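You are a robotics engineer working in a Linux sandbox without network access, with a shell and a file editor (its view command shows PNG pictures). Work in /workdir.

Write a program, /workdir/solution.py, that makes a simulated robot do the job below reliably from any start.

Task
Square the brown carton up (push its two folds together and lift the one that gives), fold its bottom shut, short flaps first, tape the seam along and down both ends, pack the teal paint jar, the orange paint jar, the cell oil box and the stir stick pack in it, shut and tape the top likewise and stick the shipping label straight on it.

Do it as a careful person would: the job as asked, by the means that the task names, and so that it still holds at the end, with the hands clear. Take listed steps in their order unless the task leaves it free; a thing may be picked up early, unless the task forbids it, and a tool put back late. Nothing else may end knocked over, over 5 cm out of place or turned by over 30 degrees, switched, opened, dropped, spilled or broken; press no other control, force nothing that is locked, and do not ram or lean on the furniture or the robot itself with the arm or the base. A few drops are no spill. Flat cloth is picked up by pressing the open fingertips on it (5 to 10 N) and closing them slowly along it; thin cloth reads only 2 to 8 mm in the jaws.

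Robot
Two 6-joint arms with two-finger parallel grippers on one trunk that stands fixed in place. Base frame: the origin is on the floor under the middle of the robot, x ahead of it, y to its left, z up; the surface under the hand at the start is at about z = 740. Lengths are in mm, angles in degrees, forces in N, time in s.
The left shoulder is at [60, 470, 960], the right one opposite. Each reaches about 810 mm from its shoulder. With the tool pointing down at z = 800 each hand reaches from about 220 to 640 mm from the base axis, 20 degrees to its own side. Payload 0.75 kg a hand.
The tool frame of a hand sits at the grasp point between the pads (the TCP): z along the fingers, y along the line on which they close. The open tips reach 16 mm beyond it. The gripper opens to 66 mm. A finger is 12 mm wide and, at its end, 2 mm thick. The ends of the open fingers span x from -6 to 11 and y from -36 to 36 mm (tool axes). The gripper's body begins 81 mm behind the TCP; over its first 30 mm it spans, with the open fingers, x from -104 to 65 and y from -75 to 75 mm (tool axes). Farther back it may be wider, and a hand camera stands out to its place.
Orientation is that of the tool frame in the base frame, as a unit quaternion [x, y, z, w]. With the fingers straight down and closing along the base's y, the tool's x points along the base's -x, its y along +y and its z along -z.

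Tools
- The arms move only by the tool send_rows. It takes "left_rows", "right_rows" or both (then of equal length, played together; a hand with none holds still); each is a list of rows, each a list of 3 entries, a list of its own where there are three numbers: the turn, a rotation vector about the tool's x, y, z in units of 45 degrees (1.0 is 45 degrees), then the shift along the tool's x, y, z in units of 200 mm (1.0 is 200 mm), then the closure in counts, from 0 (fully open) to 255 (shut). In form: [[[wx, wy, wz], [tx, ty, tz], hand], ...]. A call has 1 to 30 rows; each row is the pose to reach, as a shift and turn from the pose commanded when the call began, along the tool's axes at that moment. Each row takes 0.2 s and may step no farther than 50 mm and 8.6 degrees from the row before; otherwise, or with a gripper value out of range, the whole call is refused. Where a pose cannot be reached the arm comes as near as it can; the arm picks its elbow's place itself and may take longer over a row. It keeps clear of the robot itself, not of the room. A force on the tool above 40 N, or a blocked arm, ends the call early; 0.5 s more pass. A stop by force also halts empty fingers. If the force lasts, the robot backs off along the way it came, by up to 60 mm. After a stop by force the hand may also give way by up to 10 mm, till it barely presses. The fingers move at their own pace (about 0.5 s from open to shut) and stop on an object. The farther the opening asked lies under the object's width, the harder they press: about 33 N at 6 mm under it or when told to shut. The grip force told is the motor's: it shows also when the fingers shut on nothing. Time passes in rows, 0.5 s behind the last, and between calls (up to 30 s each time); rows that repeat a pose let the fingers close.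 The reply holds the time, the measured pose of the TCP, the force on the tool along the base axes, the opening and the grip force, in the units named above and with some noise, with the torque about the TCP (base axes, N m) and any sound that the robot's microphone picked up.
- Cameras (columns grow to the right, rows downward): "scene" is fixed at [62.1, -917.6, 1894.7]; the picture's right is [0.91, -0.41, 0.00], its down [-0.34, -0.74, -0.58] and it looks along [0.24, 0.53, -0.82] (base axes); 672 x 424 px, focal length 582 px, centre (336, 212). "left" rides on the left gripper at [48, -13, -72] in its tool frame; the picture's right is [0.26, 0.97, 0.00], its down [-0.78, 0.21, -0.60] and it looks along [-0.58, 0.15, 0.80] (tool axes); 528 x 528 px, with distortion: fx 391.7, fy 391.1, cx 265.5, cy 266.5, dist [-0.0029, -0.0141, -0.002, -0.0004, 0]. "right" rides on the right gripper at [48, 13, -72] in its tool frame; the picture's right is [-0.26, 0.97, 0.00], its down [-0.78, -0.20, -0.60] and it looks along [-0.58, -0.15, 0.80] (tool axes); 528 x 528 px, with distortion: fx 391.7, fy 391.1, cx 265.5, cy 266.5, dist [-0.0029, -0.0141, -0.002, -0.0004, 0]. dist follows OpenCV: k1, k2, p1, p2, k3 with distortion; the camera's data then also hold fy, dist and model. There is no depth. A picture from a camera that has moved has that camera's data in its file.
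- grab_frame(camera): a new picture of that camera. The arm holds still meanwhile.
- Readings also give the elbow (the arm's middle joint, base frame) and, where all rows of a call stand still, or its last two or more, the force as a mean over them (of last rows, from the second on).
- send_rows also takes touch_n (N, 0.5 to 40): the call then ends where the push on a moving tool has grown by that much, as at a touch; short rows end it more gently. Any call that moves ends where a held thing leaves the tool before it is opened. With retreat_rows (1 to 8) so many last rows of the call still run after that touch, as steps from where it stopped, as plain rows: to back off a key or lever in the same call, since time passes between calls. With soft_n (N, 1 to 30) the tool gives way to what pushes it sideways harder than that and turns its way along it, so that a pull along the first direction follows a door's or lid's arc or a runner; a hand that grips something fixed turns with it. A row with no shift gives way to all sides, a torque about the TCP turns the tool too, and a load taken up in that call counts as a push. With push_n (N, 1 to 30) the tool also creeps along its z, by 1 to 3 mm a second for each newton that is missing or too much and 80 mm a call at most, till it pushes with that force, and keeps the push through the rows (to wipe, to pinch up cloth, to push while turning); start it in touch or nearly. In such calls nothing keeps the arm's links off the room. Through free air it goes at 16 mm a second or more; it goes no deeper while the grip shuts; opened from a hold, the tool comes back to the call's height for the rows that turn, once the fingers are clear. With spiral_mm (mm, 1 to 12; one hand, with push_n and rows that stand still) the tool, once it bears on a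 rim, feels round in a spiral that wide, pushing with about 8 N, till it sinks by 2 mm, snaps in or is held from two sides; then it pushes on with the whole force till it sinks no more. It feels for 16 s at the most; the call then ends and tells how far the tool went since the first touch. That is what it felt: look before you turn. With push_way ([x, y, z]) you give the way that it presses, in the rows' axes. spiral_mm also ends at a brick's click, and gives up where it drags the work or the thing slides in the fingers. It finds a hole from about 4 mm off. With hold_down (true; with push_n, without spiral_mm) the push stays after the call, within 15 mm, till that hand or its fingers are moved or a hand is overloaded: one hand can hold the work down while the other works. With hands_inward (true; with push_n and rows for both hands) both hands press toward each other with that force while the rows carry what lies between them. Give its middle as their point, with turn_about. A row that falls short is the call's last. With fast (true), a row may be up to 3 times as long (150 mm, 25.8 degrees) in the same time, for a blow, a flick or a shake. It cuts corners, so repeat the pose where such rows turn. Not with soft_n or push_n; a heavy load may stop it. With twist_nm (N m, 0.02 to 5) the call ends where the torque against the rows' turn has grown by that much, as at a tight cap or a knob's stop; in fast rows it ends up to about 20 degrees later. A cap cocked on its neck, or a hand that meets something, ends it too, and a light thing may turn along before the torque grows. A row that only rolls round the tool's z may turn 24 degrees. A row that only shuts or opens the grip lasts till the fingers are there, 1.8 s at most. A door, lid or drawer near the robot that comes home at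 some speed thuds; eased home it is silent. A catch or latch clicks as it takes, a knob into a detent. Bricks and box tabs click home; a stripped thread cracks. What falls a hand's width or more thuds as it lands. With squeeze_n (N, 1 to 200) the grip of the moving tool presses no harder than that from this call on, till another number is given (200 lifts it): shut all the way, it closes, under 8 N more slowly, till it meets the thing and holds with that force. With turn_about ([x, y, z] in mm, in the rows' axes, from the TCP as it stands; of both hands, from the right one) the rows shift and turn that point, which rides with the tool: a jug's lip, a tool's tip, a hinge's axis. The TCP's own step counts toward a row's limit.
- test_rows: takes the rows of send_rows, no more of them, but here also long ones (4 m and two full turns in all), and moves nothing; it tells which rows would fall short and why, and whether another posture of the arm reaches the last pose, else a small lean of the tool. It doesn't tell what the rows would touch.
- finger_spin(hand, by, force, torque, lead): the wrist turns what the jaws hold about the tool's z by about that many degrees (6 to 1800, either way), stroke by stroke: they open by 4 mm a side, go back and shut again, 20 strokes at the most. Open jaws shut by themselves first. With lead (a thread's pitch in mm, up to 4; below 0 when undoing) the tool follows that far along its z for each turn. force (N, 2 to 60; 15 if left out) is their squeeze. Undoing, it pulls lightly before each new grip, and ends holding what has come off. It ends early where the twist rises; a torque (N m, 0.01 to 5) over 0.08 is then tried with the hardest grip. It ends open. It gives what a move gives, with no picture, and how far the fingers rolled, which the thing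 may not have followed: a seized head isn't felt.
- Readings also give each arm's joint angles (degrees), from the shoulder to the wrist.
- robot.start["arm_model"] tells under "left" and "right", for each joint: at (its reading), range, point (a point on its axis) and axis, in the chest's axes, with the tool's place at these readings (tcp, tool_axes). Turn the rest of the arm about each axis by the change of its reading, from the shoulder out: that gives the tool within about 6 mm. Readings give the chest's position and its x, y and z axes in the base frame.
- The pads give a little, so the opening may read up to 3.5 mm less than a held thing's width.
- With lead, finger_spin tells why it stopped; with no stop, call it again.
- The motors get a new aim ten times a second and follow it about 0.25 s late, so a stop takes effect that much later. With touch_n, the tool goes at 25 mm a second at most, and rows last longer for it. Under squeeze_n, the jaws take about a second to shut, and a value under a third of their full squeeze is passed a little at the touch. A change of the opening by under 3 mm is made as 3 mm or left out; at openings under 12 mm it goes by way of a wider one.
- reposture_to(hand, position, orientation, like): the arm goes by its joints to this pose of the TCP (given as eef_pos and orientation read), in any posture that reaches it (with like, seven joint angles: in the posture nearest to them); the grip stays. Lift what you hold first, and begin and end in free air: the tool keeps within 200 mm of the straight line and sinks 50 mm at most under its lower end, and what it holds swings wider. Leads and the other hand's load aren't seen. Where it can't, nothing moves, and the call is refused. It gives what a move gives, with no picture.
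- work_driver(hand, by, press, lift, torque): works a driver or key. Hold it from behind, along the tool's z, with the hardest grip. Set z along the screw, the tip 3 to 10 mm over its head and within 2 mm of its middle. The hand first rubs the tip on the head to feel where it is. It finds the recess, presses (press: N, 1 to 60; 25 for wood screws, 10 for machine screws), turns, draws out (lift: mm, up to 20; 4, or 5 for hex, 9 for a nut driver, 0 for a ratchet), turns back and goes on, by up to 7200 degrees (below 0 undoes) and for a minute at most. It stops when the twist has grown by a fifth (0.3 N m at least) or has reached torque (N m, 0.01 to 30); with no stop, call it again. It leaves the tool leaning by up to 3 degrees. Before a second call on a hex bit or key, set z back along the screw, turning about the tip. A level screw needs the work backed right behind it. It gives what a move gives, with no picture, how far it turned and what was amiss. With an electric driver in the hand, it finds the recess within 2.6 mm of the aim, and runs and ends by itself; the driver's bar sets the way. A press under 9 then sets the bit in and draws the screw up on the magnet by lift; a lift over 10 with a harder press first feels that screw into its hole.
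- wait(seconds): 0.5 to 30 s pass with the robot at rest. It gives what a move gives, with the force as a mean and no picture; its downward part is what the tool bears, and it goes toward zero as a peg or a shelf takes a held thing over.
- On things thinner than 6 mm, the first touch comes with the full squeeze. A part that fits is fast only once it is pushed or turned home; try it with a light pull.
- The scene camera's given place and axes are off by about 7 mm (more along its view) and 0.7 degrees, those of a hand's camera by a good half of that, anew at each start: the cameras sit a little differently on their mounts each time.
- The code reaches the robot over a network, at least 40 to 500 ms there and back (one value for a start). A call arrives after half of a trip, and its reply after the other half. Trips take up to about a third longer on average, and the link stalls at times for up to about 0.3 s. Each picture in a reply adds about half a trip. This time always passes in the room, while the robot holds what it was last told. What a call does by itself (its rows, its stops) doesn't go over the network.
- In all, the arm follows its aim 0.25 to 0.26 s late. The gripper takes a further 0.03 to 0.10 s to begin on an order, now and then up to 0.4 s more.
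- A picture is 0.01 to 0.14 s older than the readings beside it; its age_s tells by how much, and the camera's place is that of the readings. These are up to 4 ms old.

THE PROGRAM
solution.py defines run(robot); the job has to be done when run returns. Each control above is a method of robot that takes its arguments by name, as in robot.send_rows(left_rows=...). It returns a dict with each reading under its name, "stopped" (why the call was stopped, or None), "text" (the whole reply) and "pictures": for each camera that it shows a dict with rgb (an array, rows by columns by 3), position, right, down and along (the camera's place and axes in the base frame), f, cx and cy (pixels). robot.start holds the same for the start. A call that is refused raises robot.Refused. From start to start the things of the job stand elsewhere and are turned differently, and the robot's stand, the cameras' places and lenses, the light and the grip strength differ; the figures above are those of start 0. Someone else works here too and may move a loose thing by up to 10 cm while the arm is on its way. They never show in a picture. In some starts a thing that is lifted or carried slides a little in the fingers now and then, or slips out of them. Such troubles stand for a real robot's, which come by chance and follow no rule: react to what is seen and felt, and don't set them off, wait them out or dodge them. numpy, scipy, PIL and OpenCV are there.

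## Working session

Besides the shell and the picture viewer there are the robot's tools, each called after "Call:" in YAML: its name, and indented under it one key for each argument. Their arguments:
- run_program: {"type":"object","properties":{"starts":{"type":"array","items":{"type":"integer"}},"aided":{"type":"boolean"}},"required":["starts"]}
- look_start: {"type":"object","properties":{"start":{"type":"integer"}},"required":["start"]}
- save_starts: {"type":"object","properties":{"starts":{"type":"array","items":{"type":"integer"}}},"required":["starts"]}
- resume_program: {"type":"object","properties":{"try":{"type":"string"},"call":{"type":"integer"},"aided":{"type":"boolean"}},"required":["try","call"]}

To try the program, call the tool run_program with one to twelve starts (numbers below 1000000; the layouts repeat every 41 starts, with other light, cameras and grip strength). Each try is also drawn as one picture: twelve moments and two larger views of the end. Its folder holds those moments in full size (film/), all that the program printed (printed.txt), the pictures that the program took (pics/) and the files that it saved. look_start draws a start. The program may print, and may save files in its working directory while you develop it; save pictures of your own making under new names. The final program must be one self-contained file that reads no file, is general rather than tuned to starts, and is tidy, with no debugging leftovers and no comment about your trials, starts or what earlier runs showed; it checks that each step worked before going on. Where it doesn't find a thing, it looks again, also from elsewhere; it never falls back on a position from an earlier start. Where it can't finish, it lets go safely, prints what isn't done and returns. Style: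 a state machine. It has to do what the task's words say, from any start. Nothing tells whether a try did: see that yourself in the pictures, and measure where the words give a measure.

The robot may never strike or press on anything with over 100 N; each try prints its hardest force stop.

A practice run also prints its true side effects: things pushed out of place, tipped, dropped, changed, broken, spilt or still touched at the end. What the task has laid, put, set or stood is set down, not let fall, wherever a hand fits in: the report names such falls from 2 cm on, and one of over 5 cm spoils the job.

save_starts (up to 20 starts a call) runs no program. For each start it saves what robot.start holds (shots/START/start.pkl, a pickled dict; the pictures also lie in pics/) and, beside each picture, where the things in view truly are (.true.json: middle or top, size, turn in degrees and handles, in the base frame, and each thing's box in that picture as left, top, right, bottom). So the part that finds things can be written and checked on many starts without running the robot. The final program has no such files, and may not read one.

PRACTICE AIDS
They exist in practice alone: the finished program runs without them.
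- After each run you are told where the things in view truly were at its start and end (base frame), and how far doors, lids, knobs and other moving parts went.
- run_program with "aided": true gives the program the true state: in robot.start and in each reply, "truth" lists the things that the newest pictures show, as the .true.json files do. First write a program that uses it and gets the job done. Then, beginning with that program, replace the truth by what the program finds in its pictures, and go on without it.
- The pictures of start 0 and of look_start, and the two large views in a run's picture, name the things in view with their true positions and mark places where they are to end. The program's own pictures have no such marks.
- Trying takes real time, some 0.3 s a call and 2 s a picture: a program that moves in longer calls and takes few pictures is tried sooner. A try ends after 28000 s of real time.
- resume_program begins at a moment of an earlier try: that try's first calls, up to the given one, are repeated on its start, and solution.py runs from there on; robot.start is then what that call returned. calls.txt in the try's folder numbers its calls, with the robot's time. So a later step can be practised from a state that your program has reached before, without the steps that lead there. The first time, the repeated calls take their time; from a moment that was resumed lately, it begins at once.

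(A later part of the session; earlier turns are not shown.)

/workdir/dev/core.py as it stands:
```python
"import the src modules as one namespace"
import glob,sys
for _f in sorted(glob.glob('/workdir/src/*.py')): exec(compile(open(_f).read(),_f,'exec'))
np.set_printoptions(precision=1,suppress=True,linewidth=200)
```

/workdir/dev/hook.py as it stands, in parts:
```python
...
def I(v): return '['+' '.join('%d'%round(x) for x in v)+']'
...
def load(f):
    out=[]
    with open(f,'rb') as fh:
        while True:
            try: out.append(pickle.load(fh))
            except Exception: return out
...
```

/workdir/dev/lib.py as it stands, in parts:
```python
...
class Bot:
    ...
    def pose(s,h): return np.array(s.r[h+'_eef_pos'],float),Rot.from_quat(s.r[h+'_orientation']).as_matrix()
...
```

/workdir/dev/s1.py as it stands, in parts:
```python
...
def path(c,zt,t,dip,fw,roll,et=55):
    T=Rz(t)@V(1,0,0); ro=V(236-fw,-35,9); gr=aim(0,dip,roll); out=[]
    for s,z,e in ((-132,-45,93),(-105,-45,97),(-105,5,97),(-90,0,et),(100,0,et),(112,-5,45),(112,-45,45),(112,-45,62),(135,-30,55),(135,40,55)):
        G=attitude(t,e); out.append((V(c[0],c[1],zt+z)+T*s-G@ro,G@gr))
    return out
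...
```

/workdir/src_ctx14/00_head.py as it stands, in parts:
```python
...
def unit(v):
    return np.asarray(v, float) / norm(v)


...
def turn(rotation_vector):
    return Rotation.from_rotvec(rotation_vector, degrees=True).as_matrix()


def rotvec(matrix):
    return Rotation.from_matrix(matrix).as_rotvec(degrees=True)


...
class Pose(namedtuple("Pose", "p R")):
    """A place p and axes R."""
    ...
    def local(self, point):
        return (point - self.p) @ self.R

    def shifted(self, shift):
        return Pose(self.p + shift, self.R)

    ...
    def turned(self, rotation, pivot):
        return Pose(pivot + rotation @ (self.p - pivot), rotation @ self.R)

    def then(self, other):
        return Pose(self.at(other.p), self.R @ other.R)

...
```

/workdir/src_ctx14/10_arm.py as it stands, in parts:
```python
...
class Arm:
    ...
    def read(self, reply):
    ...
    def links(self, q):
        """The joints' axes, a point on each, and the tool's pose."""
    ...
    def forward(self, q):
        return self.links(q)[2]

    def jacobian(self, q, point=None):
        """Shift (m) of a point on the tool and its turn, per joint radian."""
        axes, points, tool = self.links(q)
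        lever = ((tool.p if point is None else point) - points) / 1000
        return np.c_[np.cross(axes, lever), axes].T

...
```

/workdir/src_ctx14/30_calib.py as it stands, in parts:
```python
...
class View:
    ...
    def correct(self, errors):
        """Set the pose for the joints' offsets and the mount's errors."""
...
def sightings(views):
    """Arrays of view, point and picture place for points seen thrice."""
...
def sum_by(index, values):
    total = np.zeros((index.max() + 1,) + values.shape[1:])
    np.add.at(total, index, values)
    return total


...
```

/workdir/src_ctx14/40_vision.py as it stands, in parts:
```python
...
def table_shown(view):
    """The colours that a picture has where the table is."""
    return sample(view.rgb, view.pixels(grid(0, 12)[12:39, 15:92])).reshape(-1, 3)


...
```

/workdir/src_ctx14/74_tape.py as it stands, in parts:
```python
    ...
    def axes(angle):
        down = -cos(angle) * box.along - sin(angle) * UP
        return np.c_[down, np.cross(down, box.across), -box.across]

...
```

```bash
cd /workdir/dev; cat > /tmp/ba.py <<'E'
import sys,re; sys.path.insert(0,'/workdir/dev')
from hook import *
def getV(d):
    V=[view(f) for f in sorted(glob.glob(d+'/L0[0-7]*.png'))]; V=[v for v in V if v.state=='calibrate']
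    A={n:Arm(n) for n in('left','right')}
    for v in V:
        if v.arm: v.arm=A[v.arm.name]
    V=[max(V[:2],key=lambda view: table_shown(view).mean())]+V[2:]
    s=sightings(V)
    for v in V: v.rgb=None
    return V,s
def ba(views,S,base=5,q23=(.4,.3),level=False):
    arm_spread=[1.3,*q23,2.5,1.8,1.8,2,2,5,.4,.4,.4]
    prior=vec(*arm_spread,*arm_spread,5,5,10,.6,.6,.6,*[base]*6)**-2; N=36
    parts=[slice(24,30) if not v.arm else slice(0,12) if v.arm.side<0 else slice(12,24) for v in views]
    seen_by,point,flat=S; errors,places=np.zeros(N),None
    for it,scale in enumerate((30,30,20,12,8,5,3,2,1.5,1.2,1,1,1,1,1,1)):
        twists=np.zeros((len(views),6,N))
        for view,part,twist in zip(views,parts,twists):
            if view.arm:
                k=30+3*(view.arm.side>0); view.arm.shoulder=vec(60,-470*view.arm.side,960)+errors[k:k+3]; twist[:3,k:k+3]=np.eye(3)
            view.correct(errors[part]); twist[:,part]=view.twists()
        eyes=np.array([v.pose.p for v in views])[seen_by]; axes=np.array([v.pose.R for v in views])[seen_by]
        if places is None:
            rays=np.einsum("nij,nj->ni",axes,np.c_[flat,np.ones(len(flat))]); rays/=norm(rays,axis=1,keepdims=True)
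            across=np.eye(3)-rays[:,:,None]*rays[:,None]
            places=np.linalg.solve(sum_by(point,across)+1e-7*np.eye(3),sum_by(point,across@eyes[:,:,None]))[:,:,0]
        sight=places[point]-eyes; local=np.einsum("nji,nj->ni",axes,sight); depth=np.maximum(local[:,2:],20)
        miss=(local[:,:2]/depth-flat)*390; root=(local[:,2]>20)*(1+(norm(miss,axis=1)/scale)**2)**-.75
        by_place=np.concatenate([np.tile(np.eye(2),(len(flat),1,1)),-(local[:,:2]/depth)[:,:,None]],2)@axes.transpose(0,2,1)*(390*root/depth[:,0])[:,None,None]
        by_error=np.concatenate([-by_place,np.cross(by_place,sight[:,None])],2)@twists[seen_by]
        both=np.concatenate([by_error,(miss*root[:,None])[:,:,None]],2)
        mixed=sum_by(point,by_place.transpose(0,2,1)@both)
        moved=np.linalg.solve(sum_by(point,by_place.transpose(0,2,1)@by_place)+1e-5*np.eye(3),mixed)
        normal=np.tensordot(both,both,([0,1],[0,1]))-np.tensordot(mixed,moved,([0,1],[0,1]))
        C=np.linalg.inv(normal[:N,:N]+np.diag(prior)); step=-C@(normal[:N,N]+prior*errors)
        errors=errors+step; places=places-np.clip(moved@np.r_[step,1],-60,60)
    lv=np.arange(-10,10,.25); z=places[:,2]-740
    L=lv[sum(np.exp(-((z[:,None]-h-lv)/1.5)**2).sum(0)**.5 for h in(0,8,34,75)).argmax()]
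    return errors,np.sqrt(C.diagonal()),np.median(norm(miss,axis=1)),L
if __name__=='__main__':
    if not os.path.exists('/tmp/S.pkl'): pickle.dump({d:getV(d) for d in sorted(glob.glob('/workdir/runs/12[23]_*'))},open('/tmp/S.pkl','wb'))
    np.set_printoptions(linewidth=200,suppress=True,precision=2)
    touch=[2.4,-.3,-1,-.8,-2.8,-1.3,-.6,-1,2.1,-2.5,2.4,-3.6,2.5,-1,.5,-2,-1.4,.3,-1.9,-2.6]
    ds=np.array([[0,-2],[-6,-2],[-4,6],[1,0],[-5,-3],[-1,-3],[4,-1],[8,-2],[-1,-2],[-1,-1],[6,-1],[-2,4],[1,-1],[-2,4],[4,4],[-4,-3],[8,-2],[1,0],[-4,-1],[-1,-1]])
    for (d,(V,S)),t,s in zip(pickle.load(open('/tmp/S.pkl','rb')).items(),touch,ds):
        a=ba(V,S,1e-3); b=ba(V,S,5); e=b[0]
        print(d[-3:],s,t,'miss %.2f>%.2f lev %.1f>%.1f'%(a[2],b[2],a[3],b[3]),'dbase',I(e[33:]-e[30:33]),e[[0,1,2,3,4]],e[[12,13,14,15,16]])
E
time python3 /tmp/ba.py
```

```text
109 [ 0 -2] 2.4 miss 0.36>0.36 lev 2.0>1.8 dbase [-2 -1 -1] [-0.84 -0.03 -0.34  2.51  1.14] [ 0.15  0.02 -0.53 -0.59  1.08]
115 [-6 -2] -0.3 miss 0.35>0.33 lev -0.2>-1.0 dbase [5 2 1] [ 0.32  0.41 -0.22 -1.14  0.84] [ 0.18  0.25 -0.07 -0.71  2.37]
116 [-4  6] -1 miss 0.45>0.44 lev -0.8>-0.5 dbase [-3 1 6] [ 1.06  0.5  -0.41 -4.34  2.31] [-1.18  0.24  0.21  4.45 -0.52]
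t82 [1 0] -0.8 miss 0.38>0.36 lev -1.0>-2.2 dbase [-1 3 -3] [-0.03  0.35  0.26 -0.17 -1.4 ] [ 0.86  0.42 -0.37 -2.75 -0.66]
t84 [-5 -3] -2.8 miss 0.36>0.36 lev -4.5>-3.0 dbase [-3 -1 -4] [-0.11  0.5   0.18  2.02 -0.36] [ 0.5   0.26  0.   -2.63  1.43]
t86 [-1 -3] -1.3 miss 0.34>0.34 lev -1.5>-0.5 dbase [2 0 -2] [-0.89 -0.04  0.39  2.86 -0.9 ] [ 0.62 -0.22  0.74 -2.21 -0.45]
t87 [ 4 -1] -0.6 miss 0.38>0.38 lev -0.8>-0.5 dbase [9 1 0] [ 0.67  0.03  0.19 -2.47 -2.81] [ 0.07  0.08  0.13  0.24 -0.94]
t92 [ 8 -2] -1 miss 0.41>0.40 lev -2.2>-3.0 dbase [-4 0 -6] [ 0.29  0.51 -0.02  0.53 -3.3 ] [-0.78  0.58 -0.9   0.48 -0.4 ]
t95 [-1 -2] 2.1 miss 0.32>0.32 lev 1.8>-0.5 dbase [-2 -1 -1] [ 0.27 -0.3   0.14 -0.07  0.12] [-0.53 -0.17 -0.47  0.87  2.18]
t99 [-1 -1] -2.5 miss 0.37>0.36 lev -3.0>-2.2 dbase [-1 -3 1] [-0.21  0.1   0.18  1.7  -1.14] [-1.05  0.22  0.15  2.48 -0.03]
107 [ 6 -1] 2.4 miss 0.34>0.34 lev 3.2>3.5 dbase [-1 -2 1] [-0.19 -0.48 -0.15  0.92 -0.7 ] [-0.39 -0.48  0.1   0.98 -1.07]
110 [-2  4] -3.6 miss 0.39>0.36 lev -3.5>-3.0 dbase [-2 -5 3] [ 0.17  0.14  0.33 -1.09 -0.  ] [-1.34  0.31 -0.01  5.13 -0.69]
114 [ 1 -1] 2.5 miss 0.40>0.39 lev 2.5>1.5 dbase [3 2 -2] [ 0.4  -0.13  0.04 -2.1   0.04] [ 0.31 -0.35 -0.23 -0.41  0.83]
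118 [-2  4] -1 miss 0.43>0.42 lev -0.5>-1.0 dbase [2 -3 2] [-0.44  0.02 -0.03 -0.38  1.44] [-0.73  0.19 -0.1   3.98 -1.23]
t85 [4 4] 0.5 miss 0.36>0.35 lev 0.2>-2.8 dbase [-2 1 2] [ 0.36  0.17 -0.29 -2.77  0.53] [-0.33 -0.02 -0.01  2.17 -2.21]
t88 [-4 -3] -2 miss 0.37>0.33 lev -2.0>-1.5 dbase [6 -5 4] [ 0.46  0.04  0.05 -0.43 -0.16] [-0.45  0.03  0.41  1.74  2.09]
t92 [ 8 -2] -1.4 miss 0.41>0.38 lev -2.0>-3.0 dbase [-4 0 -5] [ 0.32  0.5  -0.02  0.52 -3.28] [-0.8   0.64 -0.94  0.48 -0.4 ]
t93 [1 0] 0.3 miss 0.34>0.32 lev 0.0>0.5 dbase [-1 -2 -1] [-0.79  0.02 -0.24  2.26  0.18] [-0.11 -0.24  0.14  0.37 -0.61]
t97 [-4 -1] -1.9 miss 0.35>0.34 lev -1.8>-1.8 dbase [5 -1 -3] [ 0.66  0.24  0.47 -1.73 -0.95] [-0.59 -0.08  0.36  1.51  1.62]
t99 [-1 -1] -2.6 miss 0.36>0.35 lev -3.2>-2.2 dbase [-1 -3 1] [-0.23  0.17  0.12  1.72 -1.14] [-1.05  0.16  0.19  2.47 -0.03]
real	1m16.474s
user	2m1.550s
sys	0m8.339s
```

```bash
cd /workdir/dev && cat > /tmp/ba2.py <<'E'
import sys; sys.path.insert(0,'/tmp')
from ba import *
touch=[2.4,-.3,-1,-.8,-2.8,-1.3,-.6,-1,2.1,-2.5,2.4,-3.6,2.5,-1,.5,-2,-1.4,.3,-1.9,-2.6]
ds=np.array([[0,-2],[-6,-2],[-4,6],[1,0],[-5,-3],[-1,-3],[4,-1],[8,-2],[-1,-2],[-1,-1],[6,-1],[-2,4],[1,-1],[-2,4],[4,4],[-4,-3],[8,-2],[1,0],[-4,-1],[-1,-1]])
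if not os.path.exists('/tmp/B.pkl'): pickle.dump({d:ba(V,S,5) for d,(V,S) in pickle.load(open('/tmp/S.pkl','rb')).items()},open('/tmp/B.pkl','wb'))
for (d,b),t,s in zip(pickle.load(open('/tmp/B.pkl','rb')).items(),touch,ds):
    e=b[0]; j=pickle.loads(pickle.load(open(d+'/states.bin','rb'))[2])[0]; p=[]
    for a,o in zip(j.rig.arms,(e[:6],e[12:18])): p.append(a.forward(a.q+o).p-a.forward(a.q).p)
    print(d[-3:],'dshift',s,t,'pred',I(np.mean(p,0)),'| dbase',I(e[33:]-e[30:33]),'pred',I(p[0]-p[1]),I(j.left.q),I(j.right.q))
E
python3 /tmp/ba2.py
```

```text
109 dshift [ 0 -2] 2.4 pred [-1 0 2] | dbase [-2 -1 -1] pred [-1 3 0] [64 36 58 0 87 64] [15 -20 127 0 74 15]
115 dshift [-6 -2] -0.3 pred [-3 -1 -2] | dbase [5 2 1] pred [6 7 -1] [55 34 48 0 99 55] [30 2 95 0 83 30]
116 dshift [-4  6] -1 pred [0 9 -2] | dbase [-3 1 6] pred [4 -1 0] [64 38 55 0 89 64] [20 -12 111 0 82 20]
t82 dshift [1 0] -0.8 pred [5 -3 -2] | dbase [-1 3 -3] pred [-3 -1 -4] [55 32 53 0 96 55] [28 -7 96 0 92 28]
t84 dshift [-5 -3] -2.8 pred [-2 -6 -3] | dbase [-3 -1 -4] pred [-4 3 -4] [55 28 59 0 94 54] [33 -1 99 0 83 33]
t86 dshift [-1 -3] -1.3 pred [-1 -4 -2] | dbase [2 0 -2] pred [-2 0 1] [60 15 70 0 96 60] [30 11 93 0 77 30]
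t87 dshift [ 4 -1] -0.6 pred [4 -2 -1] | dbase [9 1 0] pred [5 -9 0] [57 43 33 0 105 57] [21 -2 108 0 75 21]
t92 dshift [ 8 -2] -1 pred [6 -5 -2] | dbase [-4 0 -6] pred [-1 -14 -3] [50 6 83 0 91 50] [61 17 68 0 97 60]
t95 dshift [-1 -2] 2.1 pred [-3 -2 3] | dbase [-2 -1 -1] pred [2 3 -2] [55 28 57 0 96 54] [29 15 84 0 82 29]
t99 dshift [-1 -1] -2.5 pred [-1 -2 -2] | dbase [-1 -3 1] pred [0 -8 0] [54 27 56 0 98 54] [28 -7 106 0 82 28]
107 dshift [ 6 -1] 2.4 pred [1 0 4] | dbase [-1 -2 1] pred [-2 -5 2] [61 22 57 0 101 61] [27 -1 89 0 93 27]
110 dshift [-2  4] -3.6 pred [-2 4 -2] | dbase [-2 -5 3] pred [6 -4 -1] [50 7 84 0 90 50] [61 17 70 0 95 60]
114 dshift [ 1 -1] 2.5 pred [1 1 2] | dbase [3 2 -2] pred [6 4 -3] [60 14 71 0 96 60] [51 9 84 0 88 50]
118 dshift [-2  4] -1 pred [-3 8 0] | dbase [2 -3 2] pred [1 -3 1] [29 9 81 0 91 29] [53 20 67 0 94 52]
t85 dshift [4 4] 0.5 pred [3 7 0] | dbase [-2 1 2] pred [4 -5 0] [54 24 68 0 89 53] [51 9 81 0 91 50]
t88 dshift [-4 -3] -2 pred [-4 -3 -1] | dbase [6 -5 4] pred [7 4 1] [41 10 83 0 88 41] [52 15 80 0 86 51]
t92 dshift [ 8 -2] -1.4 pred [6 -5 -2] | dbase [-4 0 -5] pred [-2 -14 -3] [50 6 83 0 91 50] [61 17 68 0 97 60]
t93 dshift [1 0] 0.3 pred [0 0 1] | dbase [-1 -2 -1] pred [-2 -2 0] [53 21 65 0 95 53] [52 14 74 0 92 51]
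t97 dshift [-4 -1] -1.9 pred [-2 -3 -3] | dbase [5 -1 -3] pred [7 4 -3] [44 21 77 0 83 44] [44 21 77 0 83 44]
t99 dshift [-1 -1] -2.6 pred [-1 -2 -2] | dbase [-1 -3 1] pred [1 -8 0] [54 27 56 0 98 54] [28 -7 106 0 82 28]
```

```bash
cd /workdir/dev && cat > /tmp/ba3.py <<'E'
import sys; sys.path.insert(0,'/tmp')
from ba import *
from scipy.optimize import least_squares
touch=np.array([2.4,-.3,-1,-.8,-2.8,-1.3,-.6,-1,2.1,-2.5,2.4,-3.6,2.5,-1,.5,-2,-1.4,.3,-1.9,-2.6])
ds=np.array([[0,-2],[-6,-2],[-4,6],[1,0],[-5,-3],[-1,-3],[4,-1],[8,-2],[-1,-2],[-1,-1],[6,-1],[-2,4],[1,-1],[-2,4],[4,4],[-4,-3],[8,-2],[1,0],[-4,-1],[-1,-1]])
B=list(pickle.load(open('/tmp/B.pkl','rb')).values()); E=np.array([b[0] for b in B]); L,R=Arm('left'),Arm('right')
np.set_printoptions(linewidth=200,suppress=True,precision=2)
def J(a,p): return a.jacobian(vec(p[0],p[1],p[2],0,p[3],0))[:3]*17.45
def res(p):
    l=p[8]*E[:,:6]@J(L,p[:4]).T; r=p[8]*E[:,12:18]@J(R,p[4:8]).T
    return np.c_[(l+r)/2-np.c_[ds,touch],(l-r-(E[:,33:]-E[:,30:33]))*.5]
s=least_squares(lambda p:res(p).ravel(),[55,30,60,90,25,0,100,80,1]); p=s.x
print(p,res(p).std(0),res(p).mean(0),res(p*np.r_[np.ones(8),0]).std(0))
for a,q in((L,p[:4]),(R,p[4:8])): f=a.forward(vec(*q[:3],0,q[3],0)); print(f.p,f.R[:,2])
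E
python3 /tmp/ba3.py
```

```text
[ 14.1   67.97  81.84  47.88  17.41  11.92 114.62  54.12   0.85] [1.11 1.02 1.   1.47 1.05 0.82] [-0.08  0.38 -0.13  0.09  0.07 -0.34] [4.   2.59 1.79 1.77 1.13 1.49]
[438.96 374.79 567.17] [-0.29  0.07 -0.95]
[ 402.97 -362.47  862.66] [-0.01 -0.   -1.  ]
```

```bash
cd /workdir/dev && cat >> /tmp/ba3.py <<'E'
f=lambda p:res(np.r_[p[:4],p[:4],p[4]])
p=least_squares(lambda p:f(p).ravel(),[17,12,114,54,1]).x; print(p,f(p).std(0)); f=R.forward(vec(*p[:3],0,p[3],0)); print(f.p,f.R[:,2])
E
python3 /tmp/ba3.py | tail -2
python3 - <<'E'
s=open('/tmp/ba.py').read()
s=s.replace("level=False","ref=None").replace("twist[:3,k:k+3]=np.eye(3)\n","twist[:3,k:k+3]=np.eye(3)\n                Jr=view.arm.jacobian(vec(*ref))[:3]*17.45 if ref else np.zeros((3,6)); view.arm.shoulder=view.arm.shoulder-Jr@errors[part][:6]\n").replace("twist[:,part]=view.twists()\n","twist[:,part]=view.twists()\n            if view.arm: twist[:3,part.start:part.start+6]-=Jr\n").replace("np.median(norm(miss,axis=1)),L","np.mean(np.minimum(norm(miss,axis=1),1.5)**2)**.5,L")
open('/tmp/ba.py','w').write(s)
E
cat > /tmp/ba4.py <<'E'
import sys; sys.path.insert(0,'/tmp')
from ba import *
np.set_printoptions(linewidth=200,suppress=True,precision=2)
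ref=(17,12,114,0,54,0); A=[]
for d,(V,S) in list(pickle.load(open('/tmp/S.pkl','rb')).items()):
    r=[ba(V,S,1e-3),ba(V,S,5),ba(V,S,1e-3,ref=ref),ba(V,S,5,ref=ref)]; e=r[3][0]; A.append([x[2] for x in r])
    print(d[-3:],*['%.3f'%x[2] for x in r],'lev',[float(x[3]) for x in r],'dbase',I(e[33:]-e[30:33]))
print(np.mean(A,0).round(4).tolist())
E
time python3 /tmp/ba4.py
```

```text
[ 15.82  25.14 112.54  50.55   0.84] [1.18 1.14 0.96 1.53 1.05 0.97]
[ 401.68 -373.21  786.42] [-0.14 -0.04 -0.99]
109 0.718 0.716 0.717 0.716 lev [2.0, 1.75, 0.25, 0.0] dbase [-1 0 0]
115 0.709 0.692 0.726 0.692 lev [-0.25, -1.0, 1.0, 0.25] dbase [2 -3 2]
116 0.776 0.761 0.796 0.761 lev [-0.75, -0.5, 1.75, 1.0] dbase [-2 -1 5]
t82 0.744 0.722 0.744 0.722 lev [-1.0, -2.25, 0.5, -0.25] dbase [1 2 0]
t84 0.729 0.722 0.747 0.722 lev [-4.5, -3.0, -1.0, -0.5] dbase [-3 -2 -2]
t86 0.701 0.698 0.706 0.698 lev [-1.5, -0.5, -0.25, 0.75] dbase [0 -1 -3]
t87 0.700 0.697 0.734 0.697 lev [-0.75, -0.5, -0.25, 0.25] dbase [5 3 -1]
t92 0.769 0.753 0.808 0.753 lev [-2.25, -3.0, -1.0, -2.0] dbase [-3 5 -2]
t95 0.690 0.688 0.700 0.688 lev [1.75, -0.5, 0.25, -2.0] dbase [-4 -2 1]
t99 0.732 0.718 0.721 0.718 lev [-3.0, -2.25, -0.5, -0.75] dbase [-2 1 1]
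107 0.713 0.706 0.723 0.706 lev [3.25, 3.5, 0.25, 1.0] dbase [-2 2 0]
110 0.779 0.741 0.763 0.741 lev [-3.5, -3.0, -0.5, -1.0] dbase [0 -1 4]
114 0.780 0.776 0.777 0.776 lev [2.5, 1.5, 0.75, 0.25] dbase [3 0 0]
118 0.790 0.784 0.785 0.784 lev [-0.5, -1.0, 0.25, -0.75] dbase [5 0 1]
t85 0.727 0.724 0.741 0.724 lev [0.25, -2.75, 0.25, -2.5] dbase [3 2 2]
t88 0.725 0.698 0.746 0.699 lev [-2.0, -1.5, 0.25, -0.25] dbase [1 -4 2]
t92 0.768 0.757 0.813 0.756 lev [-2.0, -3.0, -1.0, -1.75] dbase [-4 5 -2]
t93 0.712 0.699 0.700 0.699 lev [0.0, 0.5, -0.75, -0.25] dbase [0 0 -1]
t97 0.725 0.720 0.752 0.720 lev [-1.75, -1.75, 0.75, 0.25] dbase [3 -3 0]
t99 0.707 0.693 0.695 0.693 lev [-3.25, -2.25, -0.75, -0.75] dbase [-2 1 1]
[0.7347, 0.7232, 0.7447, 0.7232]
real	0m19.974s
user	0m39.122s
sys	0m0.451s
```

```bash
cd /workdir/dev && cat > /tmp/ba5.py <<'E'
import sys; sys.path.insert(0,'/tmp')
from ba import *
np.set_printoptions(linewidth=200,suppress=True,precision=2)
def cam(v,e):
    "e: 6 offsets, 6 mount, 3 base, 2 tilt, 3 lengths"
    a=v.arm; a.shoulder=vec(60,-470*a.side,960); ax,pt,tool=a.links(v.raw+e[:6])
    tool=tool.shifted(e[17]*unit(pt[2]-pt[0])+e[18]*unit(pt[3]-pt[2])+e[19]*ax[1])
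    return tool.then(v.mount).then(Pose(e[6:9],turn(e[9:12]))).turned(turn(vec(*e[15:17],0)),a.shoulder).shifted(e[12:15])
def ba2(views,S,extra):
    sp=[1.3,.4,.3,2.5,1.8,1.8,2,2,5,.4,.4,.4,*extra]; prior=vec(*sp,*sp,5,5,10,.6,.6,.6)**-2; N=46
    seen_by,point,flat=S; e0=ba(views,S,5)[0]; errors=np.r_[e0[:12],e0[30:33],[0]*5,e0[12:24],e0[33:],[0]*5,e0[24:30]]; places=None
    for it,scale in enumerate((8,5,3,2,1.5,1.2,1,1,1,1)):
        twists=np.zeros((len(views),6,N))
        for v,tw in zip(views,twists):
            if v.arm:
                k=20*(v.arm.side>0); v.pose=cam(v,errors[k:k+20])
                for i in range(20):
                    p=cam(v,errors[k:k+20]+.01*np.eye(20)[i]); tw[:,k+i]=np.r_[p.p-v.pose.p,np.radians(rotvec(p.R@v.pose.R.T))]*100
            else: v.correct(errors[40:]); tw[:,40:]=v.twists()
        eyes=np.array([v.pose.p for v in views])[seen_by]; axes=np.array([v.pose.R for v in views])[seen_by]
        if places is None:
            rays=np.einsum("nij,nj->ni",axes,np.c_[flat,np.ones(len(flat))]); rays/=norm(rays,axis=1,keepdims=True)
            across=np.eye(3)-rays[:,:,None]*rays[:,None]
            places=np.linalg.solve(sum_by(point,across)+1e-7*np.eye(3),sum_by(point,across@eyes[:,:,None]))[:,:,0]
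        sight=places[point]-eyes; local=np.einsum("nji,nj->ni",axes,sight); depth=np.maximum(local[:,2:],20)
        miss=(local[:,:2]/depth-flat)*390; root=(local[:,2]>20)*(1+(norm(miss,axis=1)/scale)**2)**-.75
        by_place=np.concatenate([np.tile(np.eye(2),(len(flat),1,1)),-(local[:,:2]/depth)[:,:,None]],2)@axes.transpose(0,2,1)*(390*root/depth[:,0])[:,None,None]
        by_error=np.concatenate([-by_place,np.cross(by_place,sight[:,None])],2)@twists[seen_by]
        both=np.concatenate([by_error,(miss*root[:,None])[:,:,None]],2)
        mixed=sum_by(point,by_place.transpose(0,2,1)@both)
        moved=np.linalg.solve(sum_by(point,by_place.transpose(0,2,1)@by_place)+1e-5*np.eye(3),mixed)
        normal=np.tensordot(both,both,([0,1],[0,1]))-np.tensordot(mixed,moved,([0,1],[0,1]))
        C=np.linalg.inv(normal[:N,:N]+np.diag(prior)); step=-C@(normal[:N,N]+prior*errors)
        errors=errors+step; places=places-np.clip(moved@np.r_[step,1],-60,60)
    return errors,np.sqrt(C.diagonal()),np.mean(np.minimum(norm(miss,axis=1),1.5)**2)**.5
A=[];X=[];z=1e-4
for d,(V,S) in list(pickle.load(open('/tmp/S.pkl','rb')).items())[::2]:
    r=[ba2(V,S,x) for x in([5,5,5,z,z,z,z,z],[5,5,5,.3,.3,z,z,z],[5,5,5,z,z,1,1,1])]; A.append([x[2] for x in r]); X.append(np.r_[(r[1][0][15:17]-r[1][0][35:37]),r[2][0][17:20],r[2][0][37:40]])
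print(np.mean(A,0).round(4).tolist(),np.mean(X,0),np.std(X,0))
E
time python3 /tmp/ba5.py
```

```text
[0.7291, 0.7137, 0.7227] [-0.03 -0.15  0.26 -0.35 -0.23 -0.06 -0.07 -0.03] [0.18 0.47 0.6  0.43 0.58 0.29 0.42 0.49]
real	0m30.792s
user	1m0.894s
sys	0m0.232s
```

```bash
cd /workdir/dev && grep -n -E 'mount_error|\.offset|scene_error|\.tool\b|\.told' *.py ../src/*.py | grep -v '^ba.py\|^reg.py' | cut -c1-150; cat dry2.py | head -60
```

```text
dry.py:12:        a=getattr(D.job.rig,h); q=a.goal-a.offset; p=a.forward(q); s.r=dict(s.r)
dry.py:24:            a=getattr(D.job.rig,camera); c=a.told.then(a.mount); pic.update(position=c.p,right=c.R[:,0],down=c.R[:,1],along=c.R[:,2])
../src/10_arm.py:27:        self.offset = np.zeros(6)
../src/10_arm.py:28:        self.mount_error = np.zeros(6)
../src/10_arm.py:46:        self.told = Pose(vec(*reply[name + "_eef_pos"]), Rotation.from_quat(
../src/10_arm.py:48:        self.q = self.nearby(raw, self.told) + self.offset
../src/10_arm.py:107:        raw = q - self.offset
../src/10_arm.py:141:            q - self.offset + self.bias + friction * self.lean - OWN_SAG * own
../src/20_rig.py:13:        self.scene_error = np.zeros(6)
../src/20_rig.py:18:            arm.sent, arm.goal = arm.told, arm.q
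../src/20_rig.py:19:            arm.mount = arm.told.inverse().then(
../src/20_rig.py:44:                      like=np.insert(arm.goal - arm.offset, 2, 0).tolist())
../src/20_rig.py:46:            arm.sent = arm.told
../src/20_rig.py:176:        view.correct(self.scene_error if arm is None
../src/20_rig.py:177:                     else np.r_[arm.offset, arm.mount_error])
../src/30_calib.py:24:            self.raw = arm.nearby(arm.q - arm.offset,
../src/30_calib.py:33:            self.tool = self.arm.forward(self.q)
../src/30_calib.py:34:            self.pose = self.tool.then(self.pose)
../src/30_calib.py:216:    rig.scene_error = errors[24:]
../src/30_calib.py:218:        arm.goal = arm.goal + own[:6] - arm.offset
../src/30_calib.py:219:        arm.offset, arm.mount_error = own[:6], own[6:]
#!/usr/bin/env python3
# usage: dry2.py [-u STATE] layouts... : kinematic run of the whole state machine with ideal vision; prints failures and small clearances
import os; os.environ['OMP_NUM_THREADS']=os.environ['OPENBLAS_NUM_THREADS']='1'
import sys,json,pickle,traceback; sys.path.insert(0,'/workdir/dev')
from core import *
import core
import layouts
SITES=json.load(open('/workdir/dev/sites.json')); R0=pickle.load(open('/workdir/shots/0/start.pkl','rb'))
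class G: pass
class Fake:
    class Refused(Exception): pass
    def __init__(s): s.start=R0; s.r=dict(R0,stopped=None,heard=None,text='')
    def send_rows(s,**kw):
        G.calls+=1
        for a in G.job.rig.arms:
            h=a.name; q=a.goal; p=a.forward(q)
            s.r[h+'_eef_pos']=p.p.tolist(); s.r[h+'_orientation']=Rotation.from_matrix(p.R).as_quat().tolist(); s.r[h+'_joint angles']=np.insert(q,2,0).tolist(); s.r[h+'_ft_force']=[0,0,0]; s.r[h+'_finger_gap']=66*(1-a.grip/255)
        return s.r
    def reposture_to(s,**kw): return s.r
    def wait(s,**kw): return s.r
def note(k,v,lim):
    if v<lim:
        fr=[x for x in traceback.extract_stack() if '/src/7' in x.filename or '/src/68' in x.filename]
        k=(f'{fr[-1].name[:9]}{fr[-1].lineno}' if fr else G.state,k); G.low[k]=min(G.low.get(k,99),v)
def boxdist(pts,pose,lo,hi):
    l=pose.local(pts); return np.maximum(vec(*lo)-l,l-vec(*hi)).max(1).min()
DENSE=np.vstack([HAND_POINTS,[(x,y,z) for x in(-22,22) for y in(-37,0,37) for z in(-81,-111)],[(-65,y,-81) for y in(-25,25)]]); DENSE=DENSE[DENSE[:,2]<0]
def points(a,q):
    g=33*(1-a.grip/255)+2; ax,pt,tool=a.links(q)
    return tool.at(np.vstack([DENSE,[(0,y*(g+t),z) for y in(-1,1) for z,t in((16,0),(-30,14))],*a.held])),np.linspace(pt[2],pt[3],6)
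def gundist(p): return min(boxdist(p,frame(G.job.seen['tape gun']),*b) for b in(((-61,-12,0),(77,12,51)),((85,-28,0),(177,78,63)),((177,-47,0),(248,25,63))))
GUNS=json.load(open('/workdir/dev/guns.json'))
play0=Rig.play
def play(s,paths,*a,**k):
    j=G.job
    for i in range(len(next(iter(paths.values())))):
        P={m:points(m,paths[m][i] if m in paths else m.goal) for m in s.arms}
        (pl,fl),(pr,fr)=P.values(); d=lambda a,b:norm(a[:,None]-b,axis=2).min()
        note('arms',min(d(pl,pr),d(pl,fr)-30,d(fl,pr)-30),14)
        for m in paths:
            p=P[m][0]; n=m.name[0]
            note(n+'plat',PLATFORM.clearance(p),6); note(n+'table',p[:len(DENSE),2].min()-TABLE,6)
            note(n+'joint',m.margin(paths[m][i]),3.5); note(n+'elbow',paths[m][i][2]-CRANK,14)
            if 'label' not in G.state: note(n+'label',boxdist(p,frame(j.seen['label']),(-57,-59,0),(86,59,76)),8)
            if not any(w in G.state for w in('pack','clear','top','label','restore')): note(n+'goods',boxdist(p,frame(j.seen[BOARD.name]),(-88,-88,0),(88,88,50)),4)
            if not any(w in G.state for w in('tape',)): note(n+'gun',gundist(p),20)
    if j.box and 'tape' not in G.state: note('boxgun',j.box.block.clearance(frame(j.seen['tape gun'],37).at(GUN_OUTLINE)),20)
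    return play0(s,paths,*a,**k)
Rig.play=play; Rig.look=lambda s,arm=None:setattr(G,'pics',G.pics+1)
core.fit=lambda shape,guess,views,*a:Fit(1+(shape.name=='carton' and 'tape' in G.state and guess[-1]>80 and any(f.line.startswith('require(min') for f in traceback.extract_stack())),np.array(guess,float))
core.feel_table=lambda rig,arm,pose:(rig.go(arm,pose),pose)[1]; core.start_fold=lambda rig,a,b,u:(rig.move(a,b),rig.move(a.shifted(12*u),b.shifted(8*UP-12*u)))
core.require=lambda ok,msg:None
core.shows_tape=lambda *a:True; core.table_edge=lambda v:G.edge; core.slits=lambda v,f,a:-a
core.search=lambda shape,views,*v,**k:Fit(1,G.true[shape.name].copy())
core.from_above=lambda views,colour,places:np.ones(np.shape(places)[:-1])
loc0=Job.locate
def loc(j,shape,guess,*a,**k):
    if os.environ.get('V') and G.state=='bring carton': G.path+=' '+str(np.rint(guess).astype(int))
    return loc0(j,shape,guess,*a,**k)
Job.locate=loc
```

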